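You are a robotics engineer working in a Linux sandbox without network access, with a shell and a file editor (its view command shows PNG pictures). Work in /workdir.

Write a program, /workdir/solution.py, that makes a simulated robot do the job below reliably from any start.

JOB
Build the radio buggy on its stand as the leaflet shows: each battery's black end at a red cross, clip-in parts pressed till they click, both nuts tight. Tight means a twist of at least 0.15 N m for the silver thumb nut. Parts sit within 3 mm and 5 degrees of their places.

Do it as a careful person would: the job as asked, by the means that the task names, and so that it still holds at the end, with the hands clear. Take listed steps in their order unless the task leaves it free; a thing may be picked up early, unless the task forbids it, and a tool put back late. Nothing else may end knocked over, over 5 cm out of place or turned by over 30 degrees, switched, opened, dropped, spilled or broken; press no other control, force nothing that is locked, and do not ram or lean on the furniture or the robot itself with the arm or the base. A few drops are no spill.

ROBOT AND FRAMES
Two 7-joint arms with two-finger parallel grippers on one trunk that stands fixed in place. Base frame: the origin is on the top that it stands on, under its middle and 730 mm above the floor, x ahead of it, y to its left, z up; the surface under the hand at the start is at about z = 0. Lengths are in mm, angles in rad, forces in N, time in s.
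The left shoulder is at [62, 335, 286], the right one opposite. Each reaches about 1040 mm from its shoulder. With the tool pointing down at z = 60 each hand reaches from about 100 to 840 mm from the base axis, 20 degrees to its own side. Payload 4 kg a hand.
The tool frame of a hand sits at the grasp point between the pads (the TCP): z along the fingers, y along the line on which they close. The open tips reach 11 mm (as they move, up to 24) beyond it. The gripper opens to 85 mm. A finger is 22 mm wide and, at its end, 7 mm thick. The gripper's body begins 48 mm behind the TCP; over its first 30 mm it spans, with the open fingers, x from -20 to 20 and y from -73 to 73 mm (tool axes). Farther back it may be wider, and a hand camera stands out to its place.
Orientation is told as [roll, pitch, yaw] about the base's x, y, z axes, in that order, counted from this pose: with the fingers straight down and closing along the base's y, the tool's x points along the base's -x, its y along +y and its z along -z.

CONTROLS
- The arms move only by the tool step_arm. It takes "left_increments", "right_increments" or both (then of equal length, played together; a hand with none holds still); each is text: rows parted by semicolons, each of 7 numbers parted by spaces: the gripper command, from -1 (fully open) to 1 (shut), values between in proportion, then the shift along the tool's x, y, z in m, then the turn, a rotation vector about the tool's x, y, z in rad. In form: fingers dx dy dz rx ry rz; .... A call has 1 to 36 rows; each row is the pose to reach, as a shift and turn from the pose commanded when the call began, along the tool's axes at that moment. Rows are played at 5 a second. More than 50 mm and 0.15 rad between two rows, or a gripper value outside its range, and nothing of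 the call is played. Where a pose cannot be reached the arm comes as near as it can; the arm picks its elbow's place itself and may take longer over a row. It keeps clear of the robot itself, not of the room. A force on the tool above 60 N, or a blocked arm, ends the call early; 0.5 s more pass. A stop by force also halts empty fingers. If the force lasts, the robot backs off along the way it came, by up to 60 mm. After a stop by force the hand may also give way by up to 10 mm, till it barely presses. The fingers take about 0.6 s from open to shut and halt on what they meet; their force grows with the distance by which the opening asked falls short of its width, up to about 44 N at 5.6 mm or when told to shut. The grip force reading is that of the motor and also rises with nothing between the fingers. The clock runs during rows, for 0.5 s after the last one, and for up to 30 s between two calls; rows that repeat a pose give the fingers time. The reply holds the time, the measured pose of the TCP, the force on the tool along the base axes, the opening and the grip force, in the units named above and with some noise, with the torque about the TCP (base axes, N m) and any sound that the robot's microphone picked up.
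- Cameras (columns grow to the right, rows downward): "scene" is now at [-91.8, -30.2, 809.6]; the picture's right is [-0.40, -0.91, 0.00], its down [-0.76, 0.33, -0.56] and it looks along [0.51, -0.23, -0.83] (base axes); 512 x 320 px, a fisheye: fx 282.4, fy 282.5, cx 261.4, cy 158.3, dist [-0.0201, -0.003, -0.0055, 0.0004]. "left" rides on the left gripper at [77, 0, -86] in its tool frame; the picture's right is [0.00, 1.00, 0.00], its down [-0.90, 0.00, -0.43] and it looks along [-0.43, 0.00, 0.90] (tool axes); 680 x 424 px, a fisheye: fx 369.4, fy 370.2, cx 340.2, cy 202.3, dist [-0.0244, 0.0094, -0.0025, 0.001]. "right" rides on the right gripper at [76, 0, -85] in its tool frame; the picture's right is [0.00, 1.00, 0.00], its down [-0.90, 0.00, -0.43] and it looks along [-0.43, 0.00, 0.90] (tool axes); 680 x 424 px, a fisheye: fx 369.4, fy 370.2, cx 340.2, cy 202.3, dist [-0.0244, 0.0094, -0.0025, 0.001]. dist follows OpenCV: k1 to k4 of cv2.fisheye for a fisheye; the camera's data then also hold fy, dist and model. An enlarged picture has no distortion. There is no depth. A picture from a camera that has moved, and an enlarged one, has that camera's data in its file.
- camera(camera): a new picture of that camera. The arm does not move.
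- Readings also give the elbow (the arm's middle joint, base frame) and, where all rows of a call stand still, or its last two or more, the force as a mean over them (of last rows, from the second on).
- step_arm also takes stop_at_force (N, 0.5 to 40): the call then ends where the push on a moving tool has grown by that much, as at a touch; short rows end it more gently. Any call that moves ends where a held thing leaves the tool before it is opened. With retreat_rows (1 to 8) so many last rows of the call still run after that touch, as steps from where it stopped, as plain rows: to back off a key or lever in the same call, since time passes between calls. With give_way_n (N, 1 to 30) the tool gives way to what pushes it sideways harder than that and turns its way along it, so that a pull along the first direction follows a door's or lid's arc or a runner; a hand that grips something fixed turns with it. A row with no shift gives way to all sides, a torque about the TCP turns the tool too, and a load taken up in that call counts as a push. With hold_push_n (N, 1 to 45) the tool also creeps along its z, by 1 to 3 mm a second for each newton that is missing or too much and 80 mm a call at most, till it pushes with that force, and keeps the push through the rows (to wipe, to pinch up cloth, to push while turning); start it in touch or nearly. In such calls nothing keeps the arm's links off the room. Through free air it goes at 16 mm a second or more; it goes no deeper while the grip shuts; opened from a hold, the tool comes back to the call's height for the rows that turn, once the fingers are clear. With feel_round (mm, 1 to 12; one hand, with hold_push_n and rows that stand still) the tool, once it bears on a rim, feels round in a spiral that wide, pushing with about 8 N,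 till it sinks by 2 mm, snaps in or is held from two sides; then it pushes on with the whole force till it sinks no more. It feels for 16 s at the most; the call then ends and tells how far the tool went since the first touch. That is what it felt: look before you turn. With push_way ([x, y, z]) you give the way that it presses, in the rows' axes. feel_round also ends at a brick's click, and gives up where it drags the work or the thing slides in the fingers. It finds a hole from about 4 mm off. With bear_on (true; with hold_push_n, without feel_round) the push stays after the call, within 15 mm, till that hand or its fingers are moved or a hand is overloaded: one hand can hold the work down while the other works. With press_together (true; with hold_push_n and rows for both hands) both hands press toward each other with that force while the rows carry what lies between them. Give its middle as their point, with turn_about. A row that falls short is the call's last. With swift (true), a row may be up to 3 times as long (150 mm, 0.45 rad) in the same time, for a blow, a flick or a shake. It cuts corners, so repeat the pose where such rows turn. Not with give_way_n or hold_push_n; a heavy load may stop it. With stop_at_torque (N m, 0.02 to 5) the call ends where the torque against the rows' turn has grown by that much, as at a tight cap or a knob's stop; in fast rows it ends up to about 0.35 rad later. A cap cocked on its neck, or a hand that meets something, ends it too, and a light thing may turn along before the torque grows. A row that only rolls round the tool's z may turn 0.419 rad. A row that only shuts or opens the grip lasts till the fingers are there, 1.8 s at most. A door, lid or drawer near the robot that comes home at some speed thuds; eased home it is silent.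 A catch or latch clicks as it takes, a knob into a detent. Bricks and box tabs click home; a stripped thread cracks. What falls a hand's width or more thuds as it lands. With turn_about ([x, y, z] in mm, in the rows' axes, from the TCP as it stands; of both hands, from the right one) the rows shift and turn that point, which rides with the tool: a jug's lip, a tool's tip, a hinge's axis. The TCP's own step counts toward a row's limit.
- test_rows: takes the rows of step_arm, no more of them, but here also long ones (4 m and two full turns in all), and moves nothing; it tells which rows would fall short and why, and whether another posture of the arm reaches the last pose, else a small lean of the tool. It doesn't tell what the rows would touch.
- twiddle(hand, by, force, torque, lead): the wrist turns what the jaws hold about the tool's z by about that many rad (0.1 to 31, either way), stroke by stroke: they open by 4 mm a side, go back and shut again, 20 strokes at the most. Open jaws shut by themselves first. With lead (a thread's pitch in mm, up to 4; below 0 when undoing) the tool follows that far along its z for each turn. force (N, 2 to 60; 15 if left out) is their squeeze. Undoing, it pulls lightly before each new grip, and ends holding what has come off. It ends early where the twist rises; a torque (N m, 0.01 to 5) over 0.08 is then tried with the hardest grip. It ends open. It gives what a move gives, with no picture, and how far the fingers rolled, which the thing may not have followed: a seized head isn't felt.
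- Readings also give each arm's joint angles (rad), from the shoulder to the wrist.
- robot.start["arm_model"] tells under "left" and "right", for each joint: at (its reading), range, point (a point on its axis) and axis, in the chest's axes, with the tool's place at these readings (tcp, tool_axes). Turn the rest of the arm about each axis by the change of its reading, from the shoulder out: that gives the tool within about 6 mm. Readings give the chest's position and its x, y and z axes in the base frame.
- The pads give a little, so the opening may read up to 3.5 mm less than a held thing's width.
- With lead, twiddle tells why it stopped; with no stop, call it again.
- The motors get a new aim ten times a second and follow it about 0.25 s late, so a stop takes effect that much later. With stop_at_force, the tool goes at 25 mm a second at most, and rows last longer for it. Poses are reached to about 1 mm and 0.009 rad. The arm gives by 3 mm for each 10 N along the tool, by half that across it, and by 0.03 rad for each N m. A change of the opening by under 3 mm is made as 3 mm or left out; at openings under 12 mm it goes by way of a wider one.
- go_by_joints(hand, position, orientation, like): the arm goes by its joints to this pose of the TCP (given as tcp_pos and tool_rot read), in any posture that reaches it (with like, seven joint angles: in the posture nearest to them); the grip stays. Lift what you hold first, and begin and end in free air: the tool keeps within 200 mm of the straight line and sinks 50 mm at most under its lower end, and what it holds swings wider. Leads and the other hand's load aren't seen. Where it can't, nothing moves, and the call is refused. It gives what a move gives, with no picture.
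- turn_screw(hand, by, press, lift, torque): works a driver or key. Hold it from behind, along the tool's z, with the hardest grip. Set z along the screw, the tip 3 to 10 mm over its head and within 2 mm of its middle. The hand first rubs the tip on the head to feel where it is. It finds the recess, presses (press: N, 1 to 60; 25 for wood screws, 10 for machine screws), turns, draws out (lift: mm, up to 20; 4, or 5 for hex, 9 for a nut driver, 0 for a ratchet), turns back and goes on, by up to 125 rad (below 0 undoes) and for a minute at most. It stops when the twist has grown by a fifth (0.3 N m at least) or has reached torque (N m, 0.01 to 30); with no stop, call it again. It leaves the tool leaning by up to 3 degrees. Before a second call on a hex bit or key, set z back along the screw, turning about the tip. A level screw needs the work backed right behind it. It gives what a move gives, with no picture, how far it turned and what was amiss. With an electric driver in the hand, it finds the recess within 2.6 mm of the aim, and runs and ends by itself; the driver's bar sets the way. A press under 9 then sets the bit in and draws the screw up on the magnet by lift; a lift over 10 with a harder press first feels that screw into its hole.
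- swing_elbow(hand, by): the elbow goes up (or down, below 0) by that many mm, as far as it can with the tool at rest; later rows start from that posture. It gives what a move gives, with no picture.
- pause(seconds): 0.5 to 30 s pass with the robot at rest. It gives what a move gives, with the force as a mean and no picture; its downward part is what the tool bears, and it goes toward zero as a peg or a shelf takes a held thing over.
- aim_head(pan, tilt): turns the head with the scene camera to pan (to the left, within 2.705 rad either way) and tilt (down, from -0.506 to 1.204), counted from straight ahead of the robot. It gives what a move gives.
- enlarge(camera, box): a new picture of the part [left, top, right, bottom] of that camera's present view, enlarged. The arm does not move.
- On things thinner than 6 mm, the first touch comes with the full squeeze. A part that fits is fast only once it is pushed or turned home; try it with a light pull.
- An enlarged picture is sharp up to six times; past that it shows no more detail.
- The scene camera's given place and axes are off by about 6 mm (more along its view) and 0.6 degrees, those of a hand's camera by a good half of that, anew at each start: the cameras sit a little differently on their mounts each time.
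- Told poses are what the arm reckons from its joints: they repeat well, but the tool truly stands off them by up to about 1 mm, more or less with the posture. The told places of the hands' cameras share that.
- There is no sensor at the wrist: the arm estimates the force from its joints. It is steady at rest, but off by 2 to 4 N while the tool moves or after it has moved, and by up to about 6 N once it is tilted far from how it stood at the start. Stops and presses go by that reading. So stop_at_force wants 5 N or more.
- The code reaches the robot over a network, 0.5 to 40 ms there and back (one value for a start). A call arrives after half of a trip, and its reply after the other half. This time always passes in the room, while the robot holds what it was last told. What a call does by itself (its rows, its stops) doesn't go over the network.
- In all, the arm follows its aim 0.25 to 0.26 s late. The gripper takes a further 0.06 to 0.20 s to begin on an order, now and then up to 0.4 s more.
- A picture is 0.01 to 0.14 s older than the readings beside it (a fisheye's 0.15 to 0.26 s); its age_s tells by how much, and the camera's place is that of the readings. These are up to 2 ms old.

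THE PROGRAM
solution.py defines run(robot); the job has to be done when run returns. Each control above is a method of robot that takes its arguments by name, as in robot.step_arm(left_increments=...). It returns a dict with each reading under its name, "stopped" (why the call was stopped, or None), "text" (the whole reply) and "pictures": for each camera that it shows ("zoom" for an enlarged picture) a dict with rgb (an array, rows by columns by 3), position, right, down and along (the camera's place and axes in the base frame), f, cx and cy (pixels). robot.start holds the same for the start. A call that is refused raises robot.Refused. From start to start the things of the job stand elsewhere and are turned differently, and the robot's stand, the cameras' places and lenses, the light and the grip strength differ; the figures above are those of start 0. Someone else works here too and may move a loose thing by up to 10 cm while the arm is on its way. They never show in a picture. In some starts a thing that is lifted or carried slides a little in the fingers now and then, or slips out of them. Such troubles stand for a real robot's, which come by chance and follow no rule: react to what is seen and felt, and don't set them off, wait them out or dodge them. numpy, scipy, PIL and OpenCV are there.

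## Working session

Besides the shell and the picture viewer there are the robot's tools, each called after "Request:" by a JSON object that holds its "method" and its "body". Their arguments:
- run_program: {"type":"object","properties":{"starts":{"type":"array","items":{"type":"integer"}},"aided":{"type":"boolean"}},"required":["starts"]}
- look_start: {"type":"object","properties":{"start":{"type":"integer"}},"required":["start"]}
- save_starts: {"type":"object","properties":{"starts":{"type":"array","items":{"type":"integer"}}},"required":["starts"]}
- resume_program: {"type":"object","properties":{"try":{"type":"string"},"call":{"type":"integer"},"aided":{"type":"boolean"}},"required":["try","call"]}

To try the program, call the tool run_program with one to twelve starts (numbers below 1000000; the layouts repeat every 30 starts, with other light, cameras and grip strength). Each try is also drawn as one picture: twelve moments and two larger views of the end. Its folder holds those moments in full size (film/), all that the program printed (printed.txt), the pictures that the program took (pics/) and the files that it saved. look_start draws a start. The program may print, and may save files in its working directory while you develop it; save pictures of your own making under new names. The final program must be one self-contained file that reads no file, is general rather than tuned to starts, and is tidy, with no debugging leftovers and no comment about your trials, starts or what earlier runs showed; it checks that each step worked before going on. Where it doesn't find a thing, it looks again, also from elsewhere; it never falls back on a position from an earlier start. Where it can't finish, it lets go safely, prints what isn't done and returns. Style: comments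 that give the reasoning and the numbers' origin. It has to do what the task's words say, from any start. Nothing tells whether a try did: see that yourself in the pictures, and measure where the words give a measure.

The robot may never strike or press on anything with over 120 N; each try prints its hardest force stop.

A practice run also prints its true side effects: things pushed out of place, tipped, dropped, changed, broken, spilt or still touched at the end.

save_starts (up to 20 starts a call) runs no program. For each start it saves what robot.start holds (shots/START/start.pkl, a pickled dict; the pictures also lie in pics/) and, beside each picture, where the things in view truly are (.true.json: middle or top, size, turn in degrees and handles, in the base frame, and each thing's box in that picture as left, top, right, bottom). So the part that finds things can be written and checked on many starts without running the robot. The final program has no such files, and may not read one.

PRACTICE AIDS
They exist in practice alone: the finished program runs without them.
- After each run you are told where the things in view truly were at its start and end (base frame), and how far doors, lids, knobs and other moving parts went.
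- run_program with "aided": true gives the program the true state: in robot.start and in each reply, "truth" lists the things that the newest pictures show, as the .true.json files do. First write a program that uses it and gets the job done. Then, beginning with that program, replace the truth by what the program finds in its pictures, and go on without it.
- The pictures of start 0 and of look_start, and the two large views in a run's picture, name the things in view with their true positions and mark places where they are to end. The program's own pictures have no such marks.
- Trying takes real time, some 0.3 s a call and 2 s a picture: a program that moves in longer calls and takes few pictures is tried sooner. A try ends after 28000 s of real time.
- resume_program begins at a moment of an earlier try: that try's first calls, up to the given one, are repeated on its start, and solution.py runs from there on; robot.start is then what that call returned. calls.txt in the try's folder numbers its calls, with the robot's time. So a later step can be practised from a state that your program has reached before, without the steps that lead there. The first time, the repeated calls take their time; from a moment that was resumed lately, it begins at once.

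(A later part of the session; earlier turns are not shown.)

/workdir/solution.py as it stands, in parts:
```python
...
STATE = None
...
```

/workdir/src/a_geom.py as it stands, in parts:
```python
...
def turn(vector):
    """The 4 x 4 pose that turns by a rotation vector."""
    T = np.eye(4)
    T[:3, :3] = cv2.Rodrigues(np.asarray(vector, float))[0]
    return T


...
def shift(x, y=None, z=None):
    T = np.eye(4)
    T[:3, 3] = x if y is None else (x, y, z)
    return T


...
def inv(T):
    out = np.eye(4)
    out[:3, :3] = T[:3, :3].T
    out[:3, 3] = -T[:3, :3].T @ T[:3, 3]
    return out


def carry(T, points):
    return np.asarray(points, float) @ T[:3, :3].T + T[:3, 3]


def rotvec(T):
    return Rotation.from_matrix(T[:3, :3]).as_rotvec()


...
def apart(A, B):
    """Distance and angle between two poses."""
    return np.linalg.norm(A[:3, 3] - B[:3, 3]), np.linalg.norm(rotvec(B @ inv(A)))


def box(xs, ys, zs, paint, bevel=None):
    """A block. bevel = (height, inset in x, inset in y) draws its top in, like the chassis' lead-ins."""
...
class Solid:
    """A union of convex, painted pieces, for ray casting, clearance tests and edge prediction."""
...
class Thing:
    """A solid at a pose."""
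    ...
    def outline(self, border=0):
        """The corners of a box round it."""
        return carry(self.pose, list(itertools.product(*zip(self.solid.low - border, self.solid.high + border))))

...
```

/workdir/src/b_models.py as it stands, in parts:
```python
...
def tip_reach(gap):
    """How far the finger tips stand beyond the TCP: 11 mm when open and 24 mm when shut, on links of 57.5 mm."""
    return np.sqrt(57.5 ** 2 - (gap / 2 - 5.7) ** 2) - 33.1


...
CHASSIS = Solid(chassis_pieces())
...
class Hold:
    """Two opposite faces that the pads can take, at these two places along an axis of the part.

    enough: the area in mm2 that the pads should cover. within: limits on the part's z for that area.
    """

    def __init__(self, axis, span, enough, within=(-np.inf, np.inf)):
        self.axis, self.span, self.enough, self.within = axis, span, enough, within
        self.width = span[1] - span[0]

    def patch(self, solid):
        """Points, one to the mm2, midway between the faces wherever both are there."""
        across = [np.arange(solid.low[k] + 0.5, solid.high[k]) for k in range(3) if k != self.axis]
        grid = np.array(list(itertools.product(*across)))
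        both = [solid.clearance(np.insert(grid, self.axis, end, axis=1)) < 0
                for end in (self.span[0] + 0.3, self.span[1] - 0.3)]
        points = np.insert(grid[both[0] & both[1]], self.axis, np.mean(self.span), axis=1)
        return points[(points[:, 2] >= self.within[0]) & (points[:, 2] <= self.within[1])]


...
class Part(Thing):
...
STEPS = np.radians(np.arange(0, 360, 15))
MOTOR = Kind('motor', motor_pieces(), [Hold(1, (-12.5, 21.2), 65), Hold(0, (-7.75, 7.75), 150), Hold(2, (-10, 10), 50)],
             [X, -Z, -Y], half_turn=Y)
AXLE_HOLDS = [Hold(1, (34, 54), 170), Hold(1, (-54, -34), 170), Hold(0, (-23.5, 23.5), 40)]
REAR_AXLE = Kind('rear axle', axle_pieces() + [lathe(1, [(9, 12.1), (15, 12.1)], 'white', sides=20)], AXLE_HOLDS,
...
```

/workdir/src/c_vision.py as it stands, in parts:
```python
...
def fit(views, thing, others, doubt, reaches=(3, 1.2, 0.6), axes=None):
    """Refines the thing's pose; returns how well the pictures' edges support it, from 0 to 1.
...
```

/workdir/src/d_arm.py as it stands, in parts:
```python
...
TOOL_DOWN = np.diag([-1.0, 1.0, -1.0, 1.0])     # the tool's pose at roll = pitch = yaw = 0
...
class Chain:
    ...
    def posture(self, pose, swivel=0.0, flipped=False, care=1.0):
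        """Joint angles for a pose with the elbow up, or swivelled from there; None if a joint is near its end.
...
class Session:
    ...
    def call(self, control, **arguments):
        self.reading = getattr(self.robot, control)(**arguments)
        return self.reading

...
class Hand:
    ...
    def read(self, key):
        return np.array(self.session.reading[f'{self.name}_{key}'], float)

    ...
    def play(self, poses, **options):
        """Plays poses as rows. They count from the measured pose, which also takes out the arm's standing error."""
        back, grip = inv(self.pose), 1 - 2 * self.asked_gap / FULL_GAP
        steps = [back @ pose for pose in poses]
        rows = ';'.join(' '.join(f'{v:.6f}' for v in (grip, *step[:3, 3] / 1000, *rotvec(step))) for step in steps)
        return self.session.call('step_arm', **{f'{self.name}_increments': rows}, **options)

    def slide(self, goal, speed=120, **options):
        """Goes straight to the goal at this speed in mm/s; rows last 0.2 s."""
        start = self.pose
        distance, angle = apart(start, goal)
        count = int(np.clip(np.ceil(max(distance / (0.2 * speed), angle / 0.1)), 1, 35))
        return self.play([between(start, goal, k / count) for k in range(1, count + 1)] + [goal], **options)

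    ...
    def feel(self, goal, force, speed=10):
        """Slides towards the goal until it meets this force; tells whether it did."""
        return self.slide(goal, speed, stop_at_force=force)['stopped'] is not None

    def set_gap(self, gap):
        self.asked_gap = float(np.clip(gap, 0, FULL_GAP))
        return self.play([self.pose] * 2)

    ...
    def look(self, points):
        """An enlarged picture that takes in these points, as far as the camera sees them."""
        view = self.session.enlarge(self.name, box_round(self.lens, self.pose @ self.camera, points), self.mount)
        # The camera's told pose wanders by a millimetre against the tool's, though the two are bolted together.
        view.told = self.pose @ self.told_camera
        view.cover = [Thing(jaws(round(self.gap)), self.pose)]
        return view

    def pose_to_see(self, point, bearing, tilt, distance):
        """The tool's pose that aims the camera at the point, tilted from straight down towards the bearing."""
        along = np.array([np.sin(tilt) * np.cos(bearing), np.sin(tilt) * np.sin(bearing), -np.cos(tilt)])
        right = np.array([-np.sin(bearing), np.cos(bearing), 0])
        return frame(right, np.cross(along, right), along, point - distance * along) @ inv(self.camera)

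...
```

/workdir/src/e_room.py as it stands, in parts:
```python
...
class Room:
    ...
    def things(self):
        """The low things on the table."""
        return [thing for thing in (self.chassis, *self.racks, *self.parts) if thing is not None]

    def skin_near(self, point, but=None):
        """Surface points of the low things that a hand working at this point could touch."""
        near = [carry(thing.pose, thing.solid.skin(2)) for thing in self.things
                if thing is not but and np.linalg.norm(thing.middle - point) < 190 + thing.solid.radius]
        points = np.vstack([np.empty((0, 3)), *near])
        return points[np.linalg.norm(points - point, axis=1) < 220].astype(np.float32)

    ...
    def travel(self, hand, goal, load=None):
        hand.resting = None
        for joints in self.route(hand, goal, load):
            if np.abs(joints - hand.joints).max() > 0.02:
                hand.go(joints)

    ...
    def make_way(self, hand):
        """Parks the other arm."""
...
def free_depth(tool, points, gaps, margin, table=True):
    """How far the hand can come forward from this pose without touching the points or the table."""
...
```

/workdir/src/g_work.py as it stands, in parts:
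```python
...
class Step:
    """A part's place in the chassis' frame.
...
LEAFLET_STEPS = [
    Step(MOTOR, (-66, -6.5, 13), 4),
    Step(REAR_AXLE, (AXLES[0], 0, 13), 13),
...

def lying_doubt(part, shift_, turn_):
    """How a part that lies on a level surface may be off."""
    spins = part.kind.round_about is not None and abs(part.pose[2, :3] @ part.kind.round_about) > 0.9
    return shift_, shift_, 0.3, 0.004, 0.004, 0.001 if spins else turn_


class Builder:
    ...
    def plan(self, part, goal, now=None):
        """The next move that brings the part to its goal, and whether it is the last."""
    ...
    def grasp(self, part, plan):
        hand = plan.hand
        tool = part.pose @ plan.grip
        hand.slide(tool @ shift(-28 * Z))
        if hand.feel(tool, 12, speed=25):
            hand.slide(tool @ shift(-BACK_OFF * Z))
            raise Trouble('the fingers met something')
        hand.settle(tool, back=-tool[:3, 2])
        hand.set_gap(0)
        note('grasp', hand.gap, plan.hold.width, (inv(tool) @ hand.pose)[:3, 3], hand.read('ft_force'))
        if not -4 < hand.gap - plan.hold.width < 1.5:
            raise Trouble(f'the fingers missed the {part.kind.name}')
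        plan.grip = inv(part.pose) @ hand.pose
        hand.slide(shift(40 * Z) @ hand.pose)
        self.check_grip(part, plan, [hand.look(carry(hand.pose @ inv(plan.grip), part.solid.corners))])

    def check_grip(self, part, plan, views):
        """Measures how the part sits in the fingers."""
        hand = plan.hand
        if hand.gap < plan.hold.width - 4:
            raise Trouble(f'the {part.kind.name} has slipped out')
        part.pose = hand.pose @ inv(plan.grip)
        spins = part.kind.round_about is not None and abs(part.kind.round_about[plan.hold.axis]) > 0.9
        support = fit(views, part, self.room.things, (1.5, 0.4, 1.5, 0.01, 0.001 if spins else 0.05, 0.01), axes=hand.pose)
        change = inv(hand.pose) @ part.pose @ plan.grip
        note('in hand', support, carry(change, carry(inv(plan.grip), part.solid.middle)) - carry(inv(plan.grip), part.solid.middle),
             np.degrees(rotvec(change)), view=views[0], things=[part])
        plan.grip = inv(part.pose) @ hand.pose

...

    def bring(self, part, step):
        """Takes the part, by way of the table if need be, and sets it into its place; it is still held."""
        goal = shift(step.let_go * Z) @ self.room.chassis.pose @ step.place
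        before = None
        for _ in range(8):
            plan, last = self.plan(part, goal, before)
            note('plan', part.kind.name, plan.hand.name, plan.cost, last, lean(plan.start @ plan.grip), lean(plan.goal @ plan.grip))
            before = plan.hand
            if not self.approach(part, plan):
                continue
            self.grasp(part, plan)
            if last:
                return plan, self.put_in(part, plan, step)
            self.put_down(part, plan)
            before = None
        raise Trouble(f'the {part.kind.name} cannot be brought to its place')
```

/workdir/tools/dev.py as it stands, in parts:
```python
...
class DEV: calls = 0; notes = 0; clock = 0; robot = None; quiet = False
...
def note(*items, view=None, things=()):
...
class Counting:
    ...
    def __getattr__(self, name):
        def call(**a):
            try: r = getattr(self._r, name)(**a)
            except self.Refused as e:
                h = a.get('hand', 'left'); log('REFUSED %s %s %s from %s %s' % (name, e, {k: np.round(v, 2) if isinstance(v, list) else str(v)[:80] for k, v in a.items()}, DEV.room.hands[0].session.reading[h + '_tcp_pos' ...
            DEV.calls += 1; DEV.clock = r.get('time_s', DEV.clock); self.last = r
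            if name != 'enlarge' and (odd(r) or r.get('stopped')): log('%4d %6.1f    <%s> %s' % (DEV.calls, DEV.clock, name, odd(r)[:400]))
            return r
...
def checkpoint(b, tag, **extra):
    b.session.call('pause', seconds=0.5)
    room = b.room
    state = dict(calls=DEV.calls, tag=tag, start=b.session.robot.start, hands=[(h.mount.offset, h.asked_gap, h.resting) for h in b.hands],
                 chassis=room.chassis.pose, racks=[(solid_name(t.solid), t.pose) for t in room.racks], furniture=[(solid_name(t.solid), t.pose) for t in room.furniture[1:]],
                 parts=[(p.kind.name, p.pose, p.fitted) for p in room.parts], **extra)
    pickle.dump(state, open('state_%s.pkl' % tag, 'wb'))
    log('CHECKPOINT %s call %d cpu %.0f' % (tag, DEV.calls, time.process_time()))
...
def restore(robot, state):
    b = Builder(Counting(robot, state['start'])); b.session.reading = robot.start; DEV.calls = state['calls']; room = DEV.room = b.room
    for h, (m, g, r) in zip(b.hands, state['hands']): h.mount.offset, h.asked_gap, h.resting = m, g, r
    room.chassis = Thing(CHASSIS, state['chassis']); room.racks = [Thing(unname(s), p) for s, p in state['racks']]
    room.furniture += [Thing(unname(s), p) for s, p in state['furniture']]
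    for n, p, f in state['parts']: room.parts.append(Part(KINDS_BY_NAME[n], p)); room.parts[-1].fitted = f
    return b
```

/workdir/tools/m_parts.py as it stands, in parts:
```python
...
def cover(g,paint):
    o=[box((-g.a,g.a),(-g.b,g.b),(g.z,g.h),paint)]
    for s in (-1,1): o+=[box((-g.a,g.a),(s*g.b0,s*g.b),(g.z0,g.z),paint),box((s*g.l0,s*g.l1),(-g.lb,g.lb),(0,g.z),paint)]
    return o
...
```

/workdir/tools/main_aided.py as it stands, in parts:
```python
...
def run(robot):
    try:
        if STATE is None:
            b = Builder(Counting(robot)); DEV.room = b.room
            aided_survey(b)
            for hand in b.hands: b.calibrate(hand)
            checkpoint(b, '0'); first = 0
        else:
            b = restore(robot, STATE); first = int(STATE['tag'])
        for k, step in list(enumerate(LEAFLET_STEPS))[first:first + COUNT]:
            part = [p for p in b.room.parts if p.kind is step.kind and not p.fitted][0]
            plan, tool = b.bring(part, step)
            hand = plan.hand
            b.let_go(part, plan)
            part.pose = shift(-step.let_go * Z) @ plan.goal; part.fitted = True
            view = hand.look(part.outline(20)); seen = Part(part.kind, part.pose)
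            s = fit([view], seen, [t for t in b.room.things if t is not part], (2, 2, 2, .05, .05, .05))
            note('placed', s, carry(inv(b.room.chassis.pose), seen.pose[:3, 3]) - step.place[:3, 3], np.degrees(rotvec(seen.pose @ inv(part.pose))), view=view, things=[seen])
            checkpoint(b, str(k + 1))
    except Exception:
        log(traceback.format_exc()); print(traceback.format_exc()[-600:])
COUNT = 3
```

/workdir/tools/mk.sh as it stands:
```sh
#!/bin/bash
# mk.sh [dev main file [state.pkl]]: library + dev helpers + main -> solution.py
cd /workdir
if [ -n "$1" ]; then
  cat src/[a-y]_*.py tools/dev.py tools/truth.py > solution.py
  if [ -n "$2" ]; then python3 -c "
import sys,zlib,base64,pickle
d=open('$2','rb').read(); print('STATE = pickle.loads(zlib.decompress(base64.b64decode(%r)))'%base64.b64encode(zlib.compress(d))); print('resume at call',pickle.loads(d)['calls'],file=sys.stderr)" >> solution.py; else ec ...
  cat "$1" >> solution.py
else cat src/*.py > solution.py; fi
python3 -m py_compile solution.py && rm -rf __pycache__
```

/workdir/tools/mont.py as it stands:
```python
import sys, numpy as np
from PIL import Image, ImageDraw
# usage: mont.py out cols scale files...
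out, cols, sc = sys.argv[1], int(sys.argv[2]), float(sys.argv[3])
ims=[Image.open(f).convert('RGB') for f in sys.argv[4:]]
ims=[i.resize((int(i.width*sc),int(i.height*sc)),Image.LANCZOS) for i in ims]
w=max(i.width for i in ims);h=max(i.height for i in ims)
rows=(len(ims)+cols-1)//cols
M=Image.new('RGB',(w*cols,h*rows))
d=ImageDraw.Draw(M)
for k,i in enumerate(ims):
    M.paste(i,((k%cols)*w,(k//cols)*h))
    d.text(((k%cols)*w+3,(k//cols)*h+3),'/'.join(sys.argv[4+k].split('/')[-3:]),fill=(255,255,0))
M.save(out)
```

View /workdir/view/a.png

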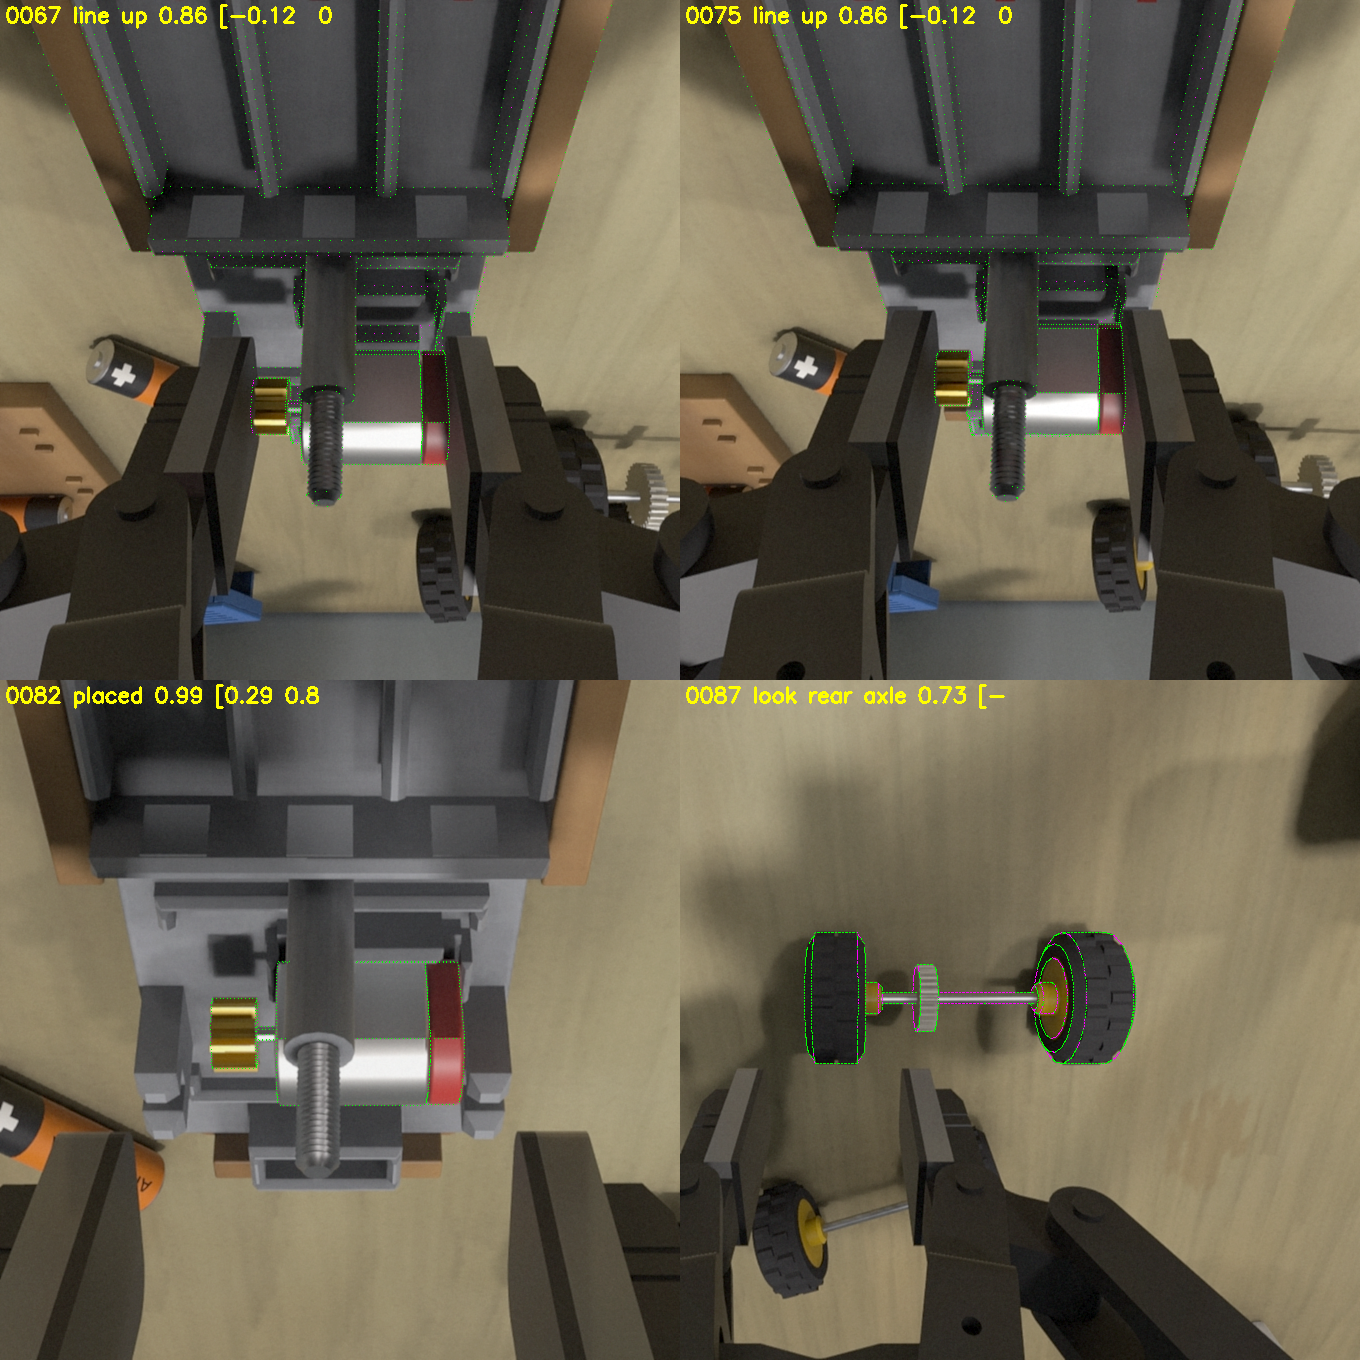

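```bash
cd /workdir && cat > tools/probe.py <<'E'
def run(robot):
    b = restore(robot, STATE); hand = b.hands[1]; room = b.room; DEV.calls = 93
    hand.asked_gap = 0; hand.resting = None
    pts = carry(hand.pose, list(itertools.product((-30, 30), (-30, 30), (-10, 40))))
    note('held', hand.gap, hand.read('gripper_force'), view=hand.look(pts))
    hand.slide(shift(40 * Z) @ hand.pose)
    pts = carry(hand.pose, list(itertools.product((-30, 30), (-30, 100), (-10, 40))))
    note('held', hand.gap, view=hand.look(pts))
    b.session.call('pause', seconds=5)
    note('held', hand.gap, view=hand.look(pts))
    o = b.hands[0]
    pose = o.pose_to_see(hand.pose[:3, 3] - 15 * Z, np.pi * 0.98, 1.1, 230)
    j = room.posture(o, [pose], 85, low=True)[0]
    if j is not None:
        room.travel(o, j)
        note('side', view=o.look(pts))
E
tools/mk.sh tools/probe.py runs/012_start0/state_1.pkl; tail -3 runs/012_start0/calls.txt
```

```text
90 186.6 s step_arm
91 187.7 s step_arm
92 189.1 s step_armresume at call 83
```

```bash
cd /workdir && sed -i 's/; DEV.calls += 1; raise/; raise/' tools/dev.py && tools/mk.sh tools/probe.py runs/012_start0/state_1.pkl
```

```text
resume at call 83
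```

Request:
{"method": "resume_program", "body": {"try": "012_start0", "call": 92}}

```text
start 0: the program ran to its end; ended at 196 s after 5 calls; force stops 0; side effects: buggy rear is still touched; picture: runs/013_start0/film.png
truly, at the start (base frame, mm): geared rear axle middle [190.0, 74.0, 24.0], turned -95.0 degrees; plain front axle middle [224.0, 175.0, 24.0], turned -74.0 degrees; buggy body middle [208.0, -493.0, 16.0], turned 37.0 degrees; toy motor middle [392.0, 183.0, 8.0], turned -114.0 degrees; gearbox cover middle [401.0, 287.0, 14.0], turned 111.0 degrees; axle clamp middle [540.0, 205.0, 11.0], turned -139.0 degrees; orange battery middle [449.0, 225.0, 7.0], turned -21.0 degrees; orange battery middle [454.0, 120.0, 17.0], turned -178.0 degrees; orange battery middle [368.0, 13.0, 7.0], turned -48.0 degrees; radio receiver middle [221.0, -185.0, 9.0], turned 48.0 degrees; buggy bumper middle [382.0, -263.0, 7.0], turned 176.0 degrees; silver thumb nut middle [364.0, -358.0, 14.0], turned 43.0 degrees; silver thumb nut middle [545.0, -434.0, 14.0], turned -92.0 degrees; buggy aerial middle [450.0, -445.0, 58.0], turned -90.0 degrees; buggy wing middle [509.0, -514.0, 12.0], turned 87.0 degrees; buggy leaflet middle [604.0, -147.0, 133.0], turned -88.0 degrees
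truly, at the end (base frame, mm): geared rear axle middle [190.0, 73.0, 64.0], turned -95.0 degrees; plain front axle middle [224.0, 175.0, 24.0], turned -74.0 degrees; buggy body middle [208.0, -493.0, 16.0], turned 37.0 degrees; toy motor middle [308.0, -84.0, 46.0], turned -89.0 degrees; gearbox cover middle [401.0, 287.0, 14.0], turned 111.0 degrees; axle clamp middle [540.0, 205.0, 11.0], turned -139.0 degrees; orange battery middle [449.0, 225.0, 7.0], turned -21.0 degrees; orange battery middle [454.0, 120.0, 17.0], turned -178.0 degrees; orange battery middle [368.0, 13.0, 7.0], turned -48.0 degrees; radio receiver middle [221.0, -185.0, 9.0], turned 48.0 degrees; buggy bumper middle [382.0, -263.0, 7.0], turned 176.0 degrees; silver thumb nut middle [364.0, -358.0, 14.0], turned 43.0 degrees; buggy chassis middle [310.0, -150.0, 54.0], turned -90.0 degrees; buggy leaflet middle [604.0, -147.0, 133.0], turned -88.0 degrees
```

```bash
cd /workdir && cat runs/013_start0/log.txt | cut -c1-360; python3 tools/shown.py 013
```

```text
  94    0.0  held 13.20 43.6
  96  190.0  held 13.20
  98  195.6  held 13.20
```

View /workdir/view/a.png

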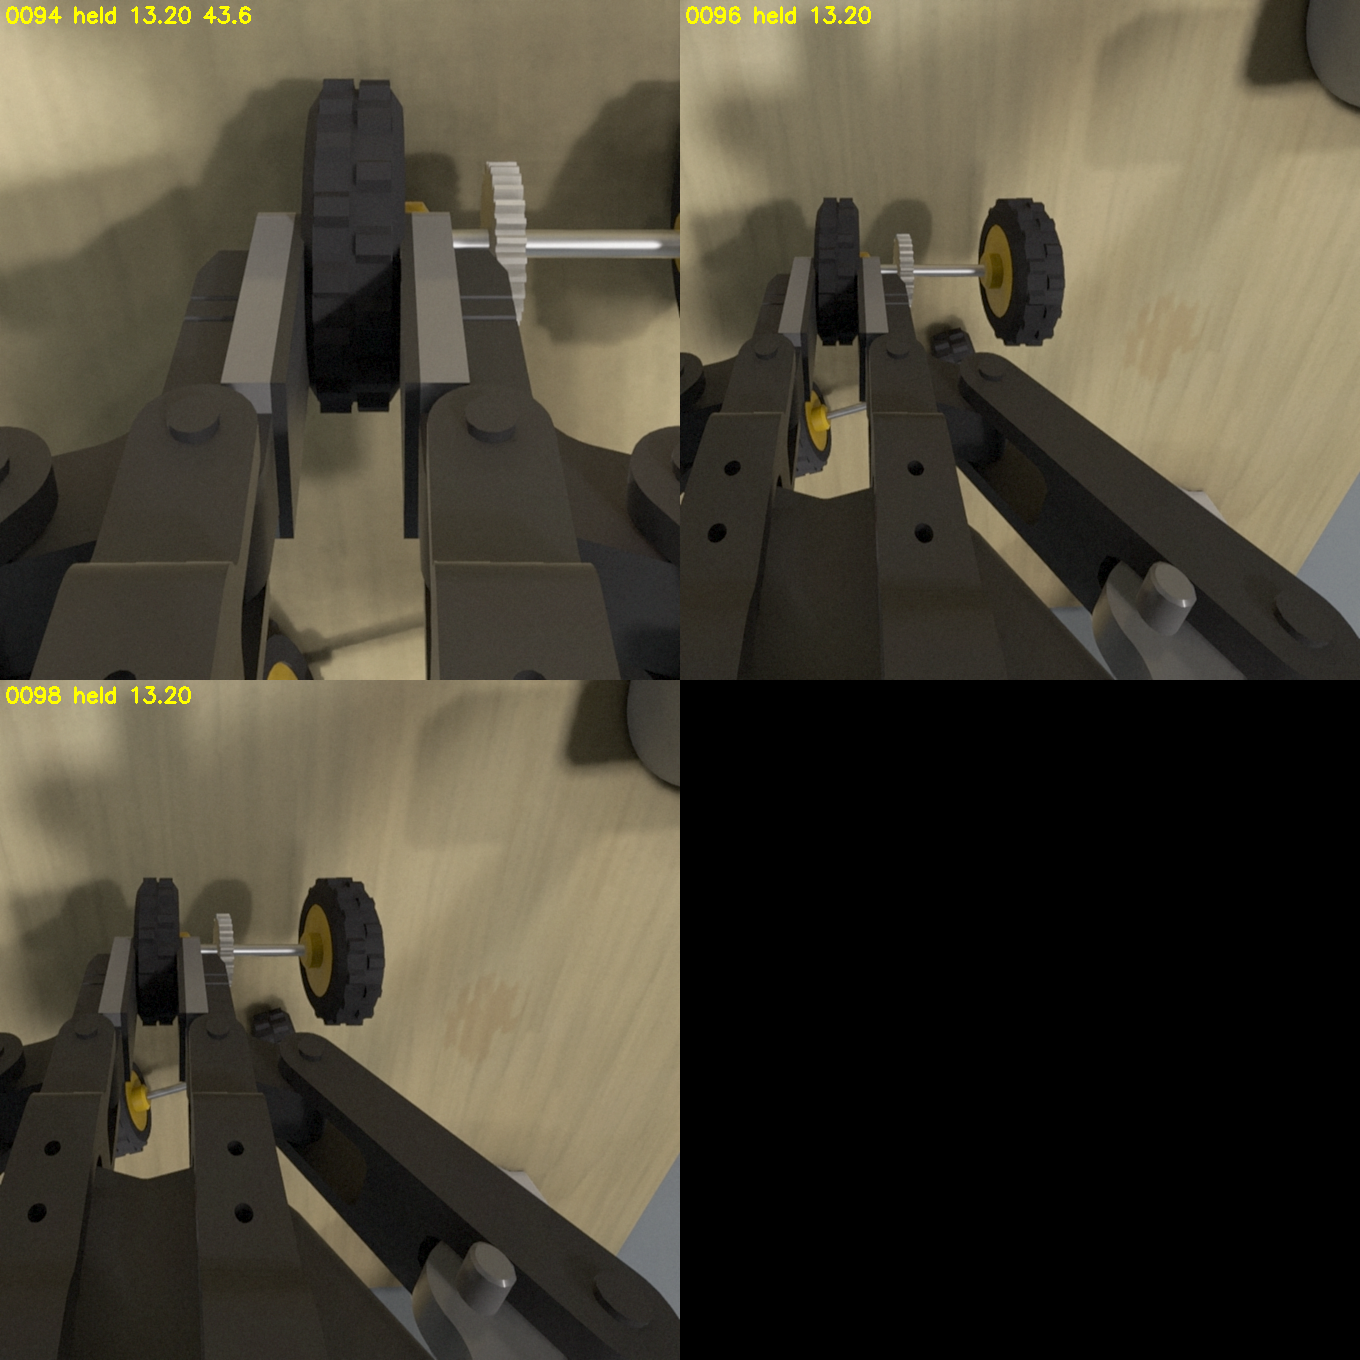

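```bash
cd /workdir && python3 tools/mont.py view/a.png 5 0.45 runs/004_start0/leaf*.png
```

```text
(no output)
```

View /workdir/view/a.png

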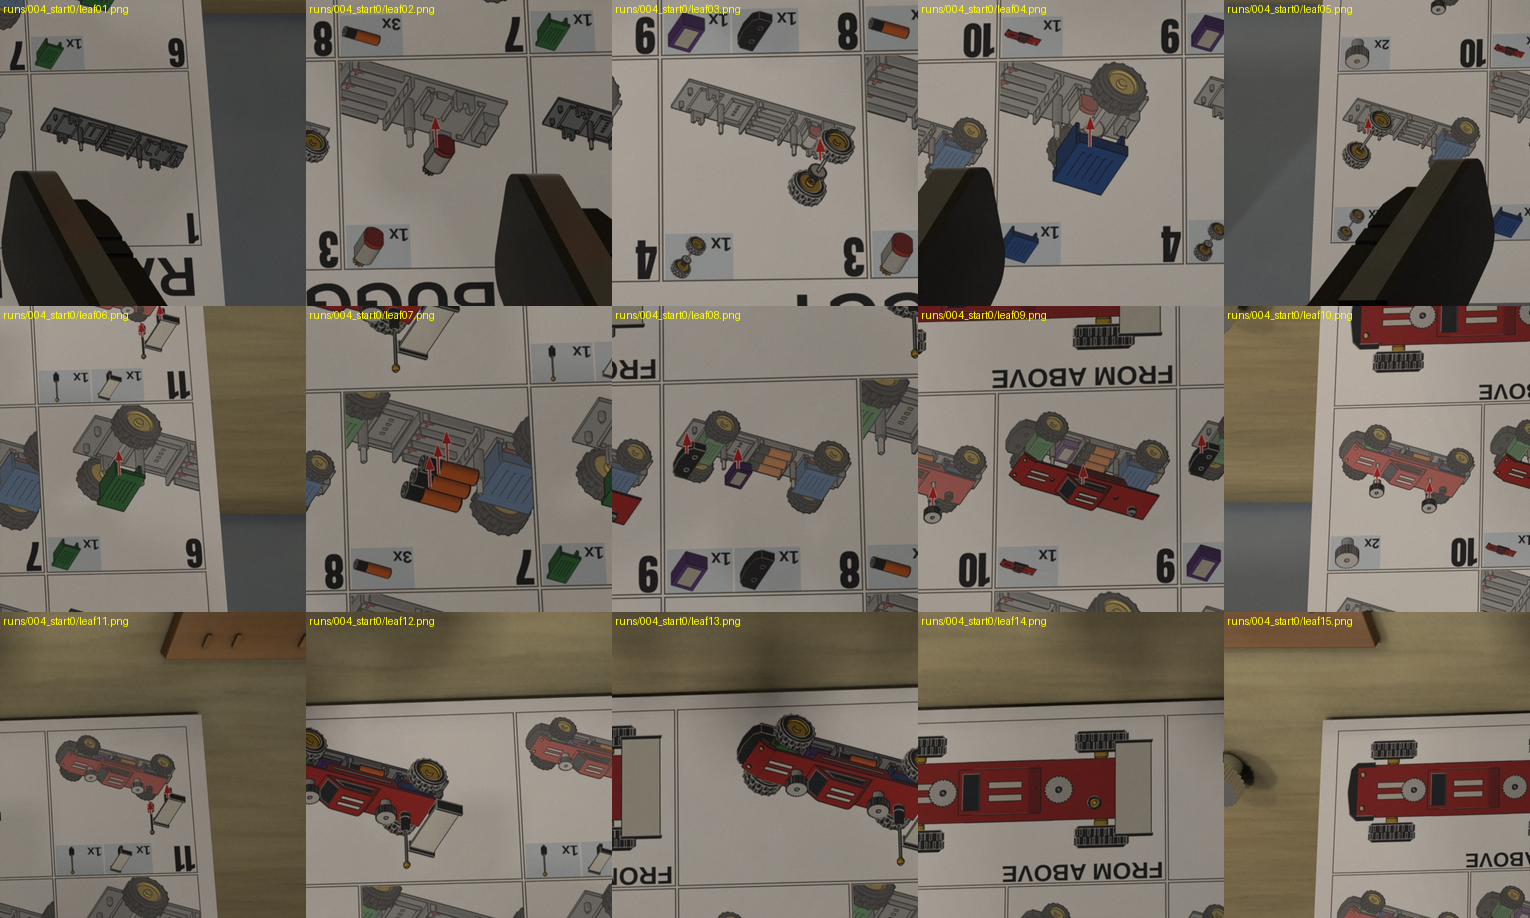

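```bash
cd /workdir && python3 - <<'E'
s=open('src/b_models.py').read()
s=s.replace('''within: limits on the part's z for that area.
    """

    def __init__(self, axis, span, enough, within=(-np.inf, np.inf)):
        self.axis, self.span, self.enough, self.within = axis, span, enough, within''','''within: limits on the part's z for that area.
    squash: how much the faces give in the grip.
    """

    def __init__(self, axis, span, enough, within=(-np.inf, np.inf), squash=0):
        self.axis, self.span, self.enough, self.within, self.squash = axis, span, enough, within, squash''')
s=s.replace("AXLE_HOLDS = [Hold(1, (34, 54), 170), Hold(1, (-54, -34), 170), Hold(0, (-23.5, 23.5), 40)]","AXLE_HOLDS = [Hold(1, (34, 54), 170, squash=7), Hold(1, (-54, -34), 170, squash=7), Hold(0, (-23.5, 23.5), 40, squash=7)]")
open('src/b_models.py','w').write(s)
s=open('src/g_work.py').read()
s=s.replace("if not -4 < hand.gap - plan.hold.width < 1.5:","if not -4 - plan.hold.squash < hand.gap - plan.hold.width < 1.5:")
s=s.replace("if hand.gap < plan.hold.width - 4:","if hand.gap < plan.hold.width - plan.hold.squash - 4:")
s=s.replace('''        part.pose = hand.pose @ inv(plan.grip)
        spins =''','''        part.pose = hand.pose @ inv(plan.grip)
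        if plan.hold.squash:
            for view in views:
                view.cover.append(Thing(SQUASHED, hand.pose))
        spins =''')
s=s.replace('''def lying_doubt(''','''SQUASHED = Solid([box((-27, 27), (-17, 17), (0, 58), 'robot')])     # hides a gripped tyre, which is out of shape


def lying_doubt(''')
s=s.replace('''    def bring(self, part, step):''','''    def press(self, part, top, force, like):
        """Presses on the part with shut fingers; returns the replies."""
        room, point = self.room, carry(part.pose, top)
        skin, found = room.skin_near(point, but=part), []
        for hand, yaw in itertools.product(self.hands, STEPS[::2] + np.arctan2(part.pose[1, 0], part.pose[0, 0])):
            tool = shift(point + tip_reach(0) * Z) @ turn(Z * yaw) @ TOOL_DOWN
            free = free_depth(tool, skin, [0], 1.0)
            if free > 0.5:
                joints, cost = room.posture(hand, [shift(25 * Z) @ tool, tool], 0, like=hand.joints)
                found.append((cost + (hand is not like) * 5 - min(free, 5) / 3, len(found), hand, joints, tool))
        _, _, hand, joints, tool = min(found)
        room.make_way(hand)
        hand.set_gap(0)
        room.travel(hand, joints)
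        hand.feel(shift(-3 * Z) @ tool, 6, speed=25)
        note('touch', hand.pose[:3, 3] - tool[:3, 3], hand.read('ft_force'))
        for f in force:
            hand.play([hand.pose] * 6, hold_push_n=f)
            note('pressed', f, hand.pose[:3, 3] - tool[:3, 3], hand.read('ft_force'))
        hand.slide(shift(45 * Z) @ tool)
        return hand

    def bring(self, part, step):''')
s=s.replace("Step(MOTOR, (-66, -6.5, 13), 4)","Step(MOTOR, (-66, -6.5, 13), 4, top=(0, 0, 10))")
open('src/g_work.py','w').write(s)
s=open('tools/main_aided.py').read()
a=s.index("            view = hand.look(part.outline(20)); seen"); b=s.index("            checkpoint(b, str(k + 1))")
s=s[:a]+'''            placed(b, hand, part, step)
            if step.top is not None:
                part.pose = min((part.pose @ t for t in part.kind.twins), key=lambda p: apart(p, b.room.chassis.pose)[1])
                hand = b.press(part, step.top, (10, 20, 30, 40), hand)
                placed(b, hand, part, step)
'''+s[b:]
s=s.replace("def run(robot):",'''def placed(b, hand, part, step):
    view = hand.look(part.outline(20)); seen = Part(part.kind, part.pose); ch = Thing(CHASSIS, b.room.chassis.pose)
    fit([view], ch, b.room.things[1:], (1.5, 1.5, 0.7, 0.002, 0.002, 0.004))
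    s = fit([view], seen, [t for t in b.room.things if t is not part], (2, 2, 2, .05, .05, .05))
    note('placed', s, carry(inv(ch.pose), seen.pose[:3, 3]) - step.place[:3, 3], np.degrees(rotvec(seen.pose @ inv(part.pose))), view=view, things=[seen, ch])
def run(robot):''')
s=s.replace("COUNT = 3","COUNT = 5")
open('tools/main_aided.py','w').write(s)
E
tools/mk.sh tools/main_aided.py runs/011_start0/state_0.pkl
```

```text
resume at call 31
```

Request:
{"method": "resume_program", "body": {"try": "011_start0", "call": 31, "aided": true}}

```text
start 0: the program ran to its end; ended at 260 s after 103 calls; force stops 0; side effects: buggy gearbox is still touched; picture: runs/014_start0/film.png
truly, at the start (base frame, mm): geared rear axle middle [190.0, 74.0, 24.0], turned -95.0 degrees; plain front axle middle [224.0, 175.0, 24.0], turned -74.0 degrees; buggy body middle [208.0, -493.0, 16.0], turned 37.0 degrees; toy motor middle [392.0, 183.0, 8.0], turned -114.0 degrees; gearbox cover middle [401.0, 287.0, 14.0], turned 111.0 degrees; axle clamp middle [540.0, 205.0, 11.0], turned -139.0 degrees; orange battery middle [449.0, 225.0, 7.0], turned -21.0 degrees; orange battery middle [454.0, 120.0, 17.0], turned -178.0 degrees; orange battery middle [368.0, 13.0, 7.0], turned -48.0 degrees; radio receiver middle [221.0, -185.0, 9.0], turned 48.0 degrees; buggy bumper middle [382.0, -263.0, 7.0], turned 176.0 degrees; silver thumb nut middle [364.0, -358.0, 14.0], turned 43.0 degrees; silver thumb nut middle [545.0, -434.0, 14.0], turned -92.0 degrees; buggy aerial middle [450.0, -445.0, 58.0], turned -90.0 degrees; buggy wing middle [509.0, -514.0, 12.0], turned 87.0 degrees; buggy leaflet middle [604.0, -147.0, 133.0], turned -88.0 degrees
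truly, at the end (base frame, mm): geared rear axle middle [310.0, -68.0, 45.0], turned -91.0 degrees; plain front axle middle [224.0, 175.0, 24.0], turned -74.0 degrees; toy motor middle [309.0, -84.0, 46.0], turned -90.0 degrees; gearbox cover middle [401.0, 287.0, 55.0], turned 111.0 degrees; axle clamp middle [540.0, 205.0, 11.0], turned -139.0 degrees; orange battery middle [449.0, 225.0, 7.0], turned -21.0 degrees; orange battery middle [454.0, 120.0, 17.0], turned -178.0 degrees; orange battery middle [368.0, 13.0, 7.0], turned -48.0 degrees; radio receiver middle [221.0, -185.0, 9.0], turned 48.0 degrees; silver thumb nut middle [545.0, -434.0, 14.0], turned -92.0 degrees; buggy wing middle [509.0, -514.0, 12.0], turned 87.0 degrees; buggy chassis middle [310.0, -150.0, 54.0], turned -90.0 degrees
^^^^^^^^^^^^^
  File "solution.py", line 1347, in put_in
    self.carry_over(part, plan, step.entry + 22 - step.let_go)
    ~~~~~~~~~~~~~~~^^^^^^^^^^^^^^^^^^^^^^^^^^^^^^^^^^^^^^^^^^^
  File "solution.py", line 1310, in carry_over
    self.room.travel(hand, joints, load)
    ~~~~~~~~~~~~~~~~^^^^^^^^^^^^^^^^^^^^
  File "solution.py", line 986, in travel
    for joints in self.route(hand, goal, load):
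                  ~~~~~~~~~~^^^^^^^^^^^^^^^^^^
  File "solution.py", line 982, in route
    raise Trouble(f'the {hand.name} arm has no clear way')
<run_path>.Trouble: the right arm has no clear way
```

```bash
cd /workdir; grep -v went runs/014_start0/log.txt | cut -c1-230 | tail -n +10
```

```text
  60  140.9  grasp 34.00 33.70 [-0.29 -0.39 -0.11] [0.  1.  1.1]
  62  142.0  in hand 0.95 [-0.6  -0.57  0.96] [0.11 0.8  0.14]
REFUSED go_by_joints it found no way there; nothing moved {'hand': 'right', 'position': array([307.26, -98.76,  89.31]), 'orientation': array([-0.  , -0.54,  1.58]), 'like': array([ 0.28,  0.47, -0.  ,  2.46, -1.48,  0.52, -0.42])
  66  154.7  in hand 0.93 [-0.64  0.16  0.67] [-0.38 -1.25 -0.16]
  66  154.7  line up 0.87 [-0.8   0.37  0.64] [-0.17  0.07 11.23] [-0.21  1.49  0.2 ]
  70  158.2  in hand 0.91 [-0.01 -0.06 -0.29] [ 0.15 -0.74  0.07]
  70  158.2  line up 0.88 [-0.58  0.39  0.35] [-0.13  0.12  6.85] [0.15 0.61 0.15]
  74  161.8  in hand 0.92 [-0.01  0.02  0.28] [-0.04  0.71 -0.13]
  74  161.8  line up 0.86 [-0.36  0.25  0.39] [0.17 0.35 6.05] [-0.21 -0.67 -0.14]
  78  167.2  down [0.27 1.24 0.22] [1.2 1.  2.4] [0.3  0.3  0.09]
  81  170.0  placed 0.94 [0.4  0.28 1.31] [ 0.81 -0.95 -1.58]
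  84  178.1    <step_arm> heard: snap | stopped in row 7 (right hand): the force on the tool changed by as much as was asked; the commanded pose now lies on the row's line, as far along as the tool got
  84  178.1  touch [0.46 0.44 0.23] [ 1.1 -2.2 -0.5]
  85  179.8  pressed 10 [ 0.86  0.84 -0.17] [-1.7 -2.4 10.5]
  86  181.5  pressed 20 [ 0.96  0.94 -0.27] [-3.  -3.9 20.1]
  87  183.3  pressed 30 [ 0.86  1.24 -0.27] [-2.2 -3.9 29.5]
  88  185.0  pressed 40 [ 1.06  1.34 -0.37] [-3.7 -5.5 39.5]
  90  186.1  placed 0.95 [-0.16  0.16  0.03] [-0.75  0.31  0.27]
CHECKPOINT 1 call 91 cpu 20
  91  187.4  plan rear axle right 0.02 True 0.00 0.00
  94  198.3  look rear axle 0.73 [-0.6  -0.3  -0.04] [0.01 0.16 0.18]
  94  198.3  approach 0.55 0.00 29.78
 100  206.0  grasp 13.20 20 [-0.04 -0.27  0.47] [ 0.4  0.4 -0.2]
 102  207.2  in hand 0.20 [-1.29 -0.22  2.27] [0.31 0.   0.25]
 106  211.8  in hand 0.19 [ 0.9  -0.3   0.11] [ 0.19 -0.    0.  ]
 106  211.8  line up 0.68 [0.22 0.97 0.33] [-1.5  -0.33 25.91] [-0.46  0.13 -0.13]
 110  215.4  in hand 0.21 [-0.67 -0.54  0.21] [ 0.62  0.   -1.  ]
 110  215.4  line up 0.69 [0.6  0.06 0.65] [-4.32  5.9  17.38] [1.03 0.57 0.46]
 114  219.0  in hand 0.20 [-0.49 -0.39  0.24] [-0.03  0.   -0.82]
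 114  219.0  line up 0.69 [0.45 0.3  0.73] [ 3.55 -3.06 13.71] [-0.9  -0.95  0.86]
 117  222.6    <step_arm> heard: pop
 118  224.1    <step_arm> stopped in row 4 (right hand): the force on the tool changed by as much as was asked; the commanded pose now lies on the row's line, as far along as the tool got
 118  224.1  down [-0.94  0.1  14.24] [-5.   0.6  2.2] [ 0.03  0.26 -0.16]
 121  227.2  placed 0.76 [ 0.1  -0.95 -0.49] [-1.46  0.38 -0.6 ]
CHECKPOINT 2 call 122 cpu 22
 122  228.4  plan gearbox cover right 3.09 True 0.79 0.79
 125  250.3  look gearbox cover 0.92 [0.75 0.1  0.72] [-0.17  0.12 -0.19]
 125  250.3  approach 1.17 0.00 18.75
 131  258.7  grasp 46.00 46 [-0.09  0.31 -0.44] [ 0.9 -0.6  0.6]
 133  259.8  in hand 0.84 [0.28 0.31 0.32] [-0.39  0.05 -0.12]
Traceback (most recent call last):
  File "solution.py", line 1510, in run
    plan, tool = b.bring(part, step)
                 ~~~~~~~^^^^^^^^^^^^
  File "solution.py", line 1387, in bring
    return plan, self.put_in(part, plan, step)
                 ~~~~~~~~~~~^^^^^^^^^^^^^^^^^^
  File "solution.py", line 1347, in put_in
    self.carry_over(part, plan, step.entry + 22 - step.let_go)
    ~~~~~~~~~~~~~~~^^^^^^^^^^^^^^^^^^^^^^^^^^^^^^^^^^^^^^^^^^^
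  File "solution.py", line 1310, in carry_over
    self.room.travel(hand, joints, load)
    ~~~~~~~~~~~~~~~~^^^^^^^^^^^^^^^^^^^^
  File "solution.py", line 986, in travel
    for joints in self.route(hand, goal, load):
                  ~~~~~~~~~~^^^^^^^^^^^^^^^^^^
  File "solution.py", line 982, in route
    raise Trouble(f'the {hand.name} arm has no clear way')
<run_path>.Trouble: the right arm has no clear way
```

```bash
cd /workdir && python3 tools/shown.py 014 90 102 106 110 114 121; grep went runs/014_start0/log.txt | tail -8
```

```text
  53  133.2  went right 0.01 [224.6 -24.1  54.5]
  63  147.7  went right 0.02 [168.5  12.2 103.8]
  64  153.7  went right 0.02 [306.7 -98.7  88.9]
  83  176.1  went right 0.03 [301.6 -83.  103.7]
  93  198.3  went right 0.05 [232.4  70.6 110.7]
 103  209.9  went right 0.03 [351.8 -67.2 137.8]
 104  210.9  went right 0.03 [352.9 -68.3 113. ]
 124  250.3  went right 0.01 [337.7 260.4  79.9]
```

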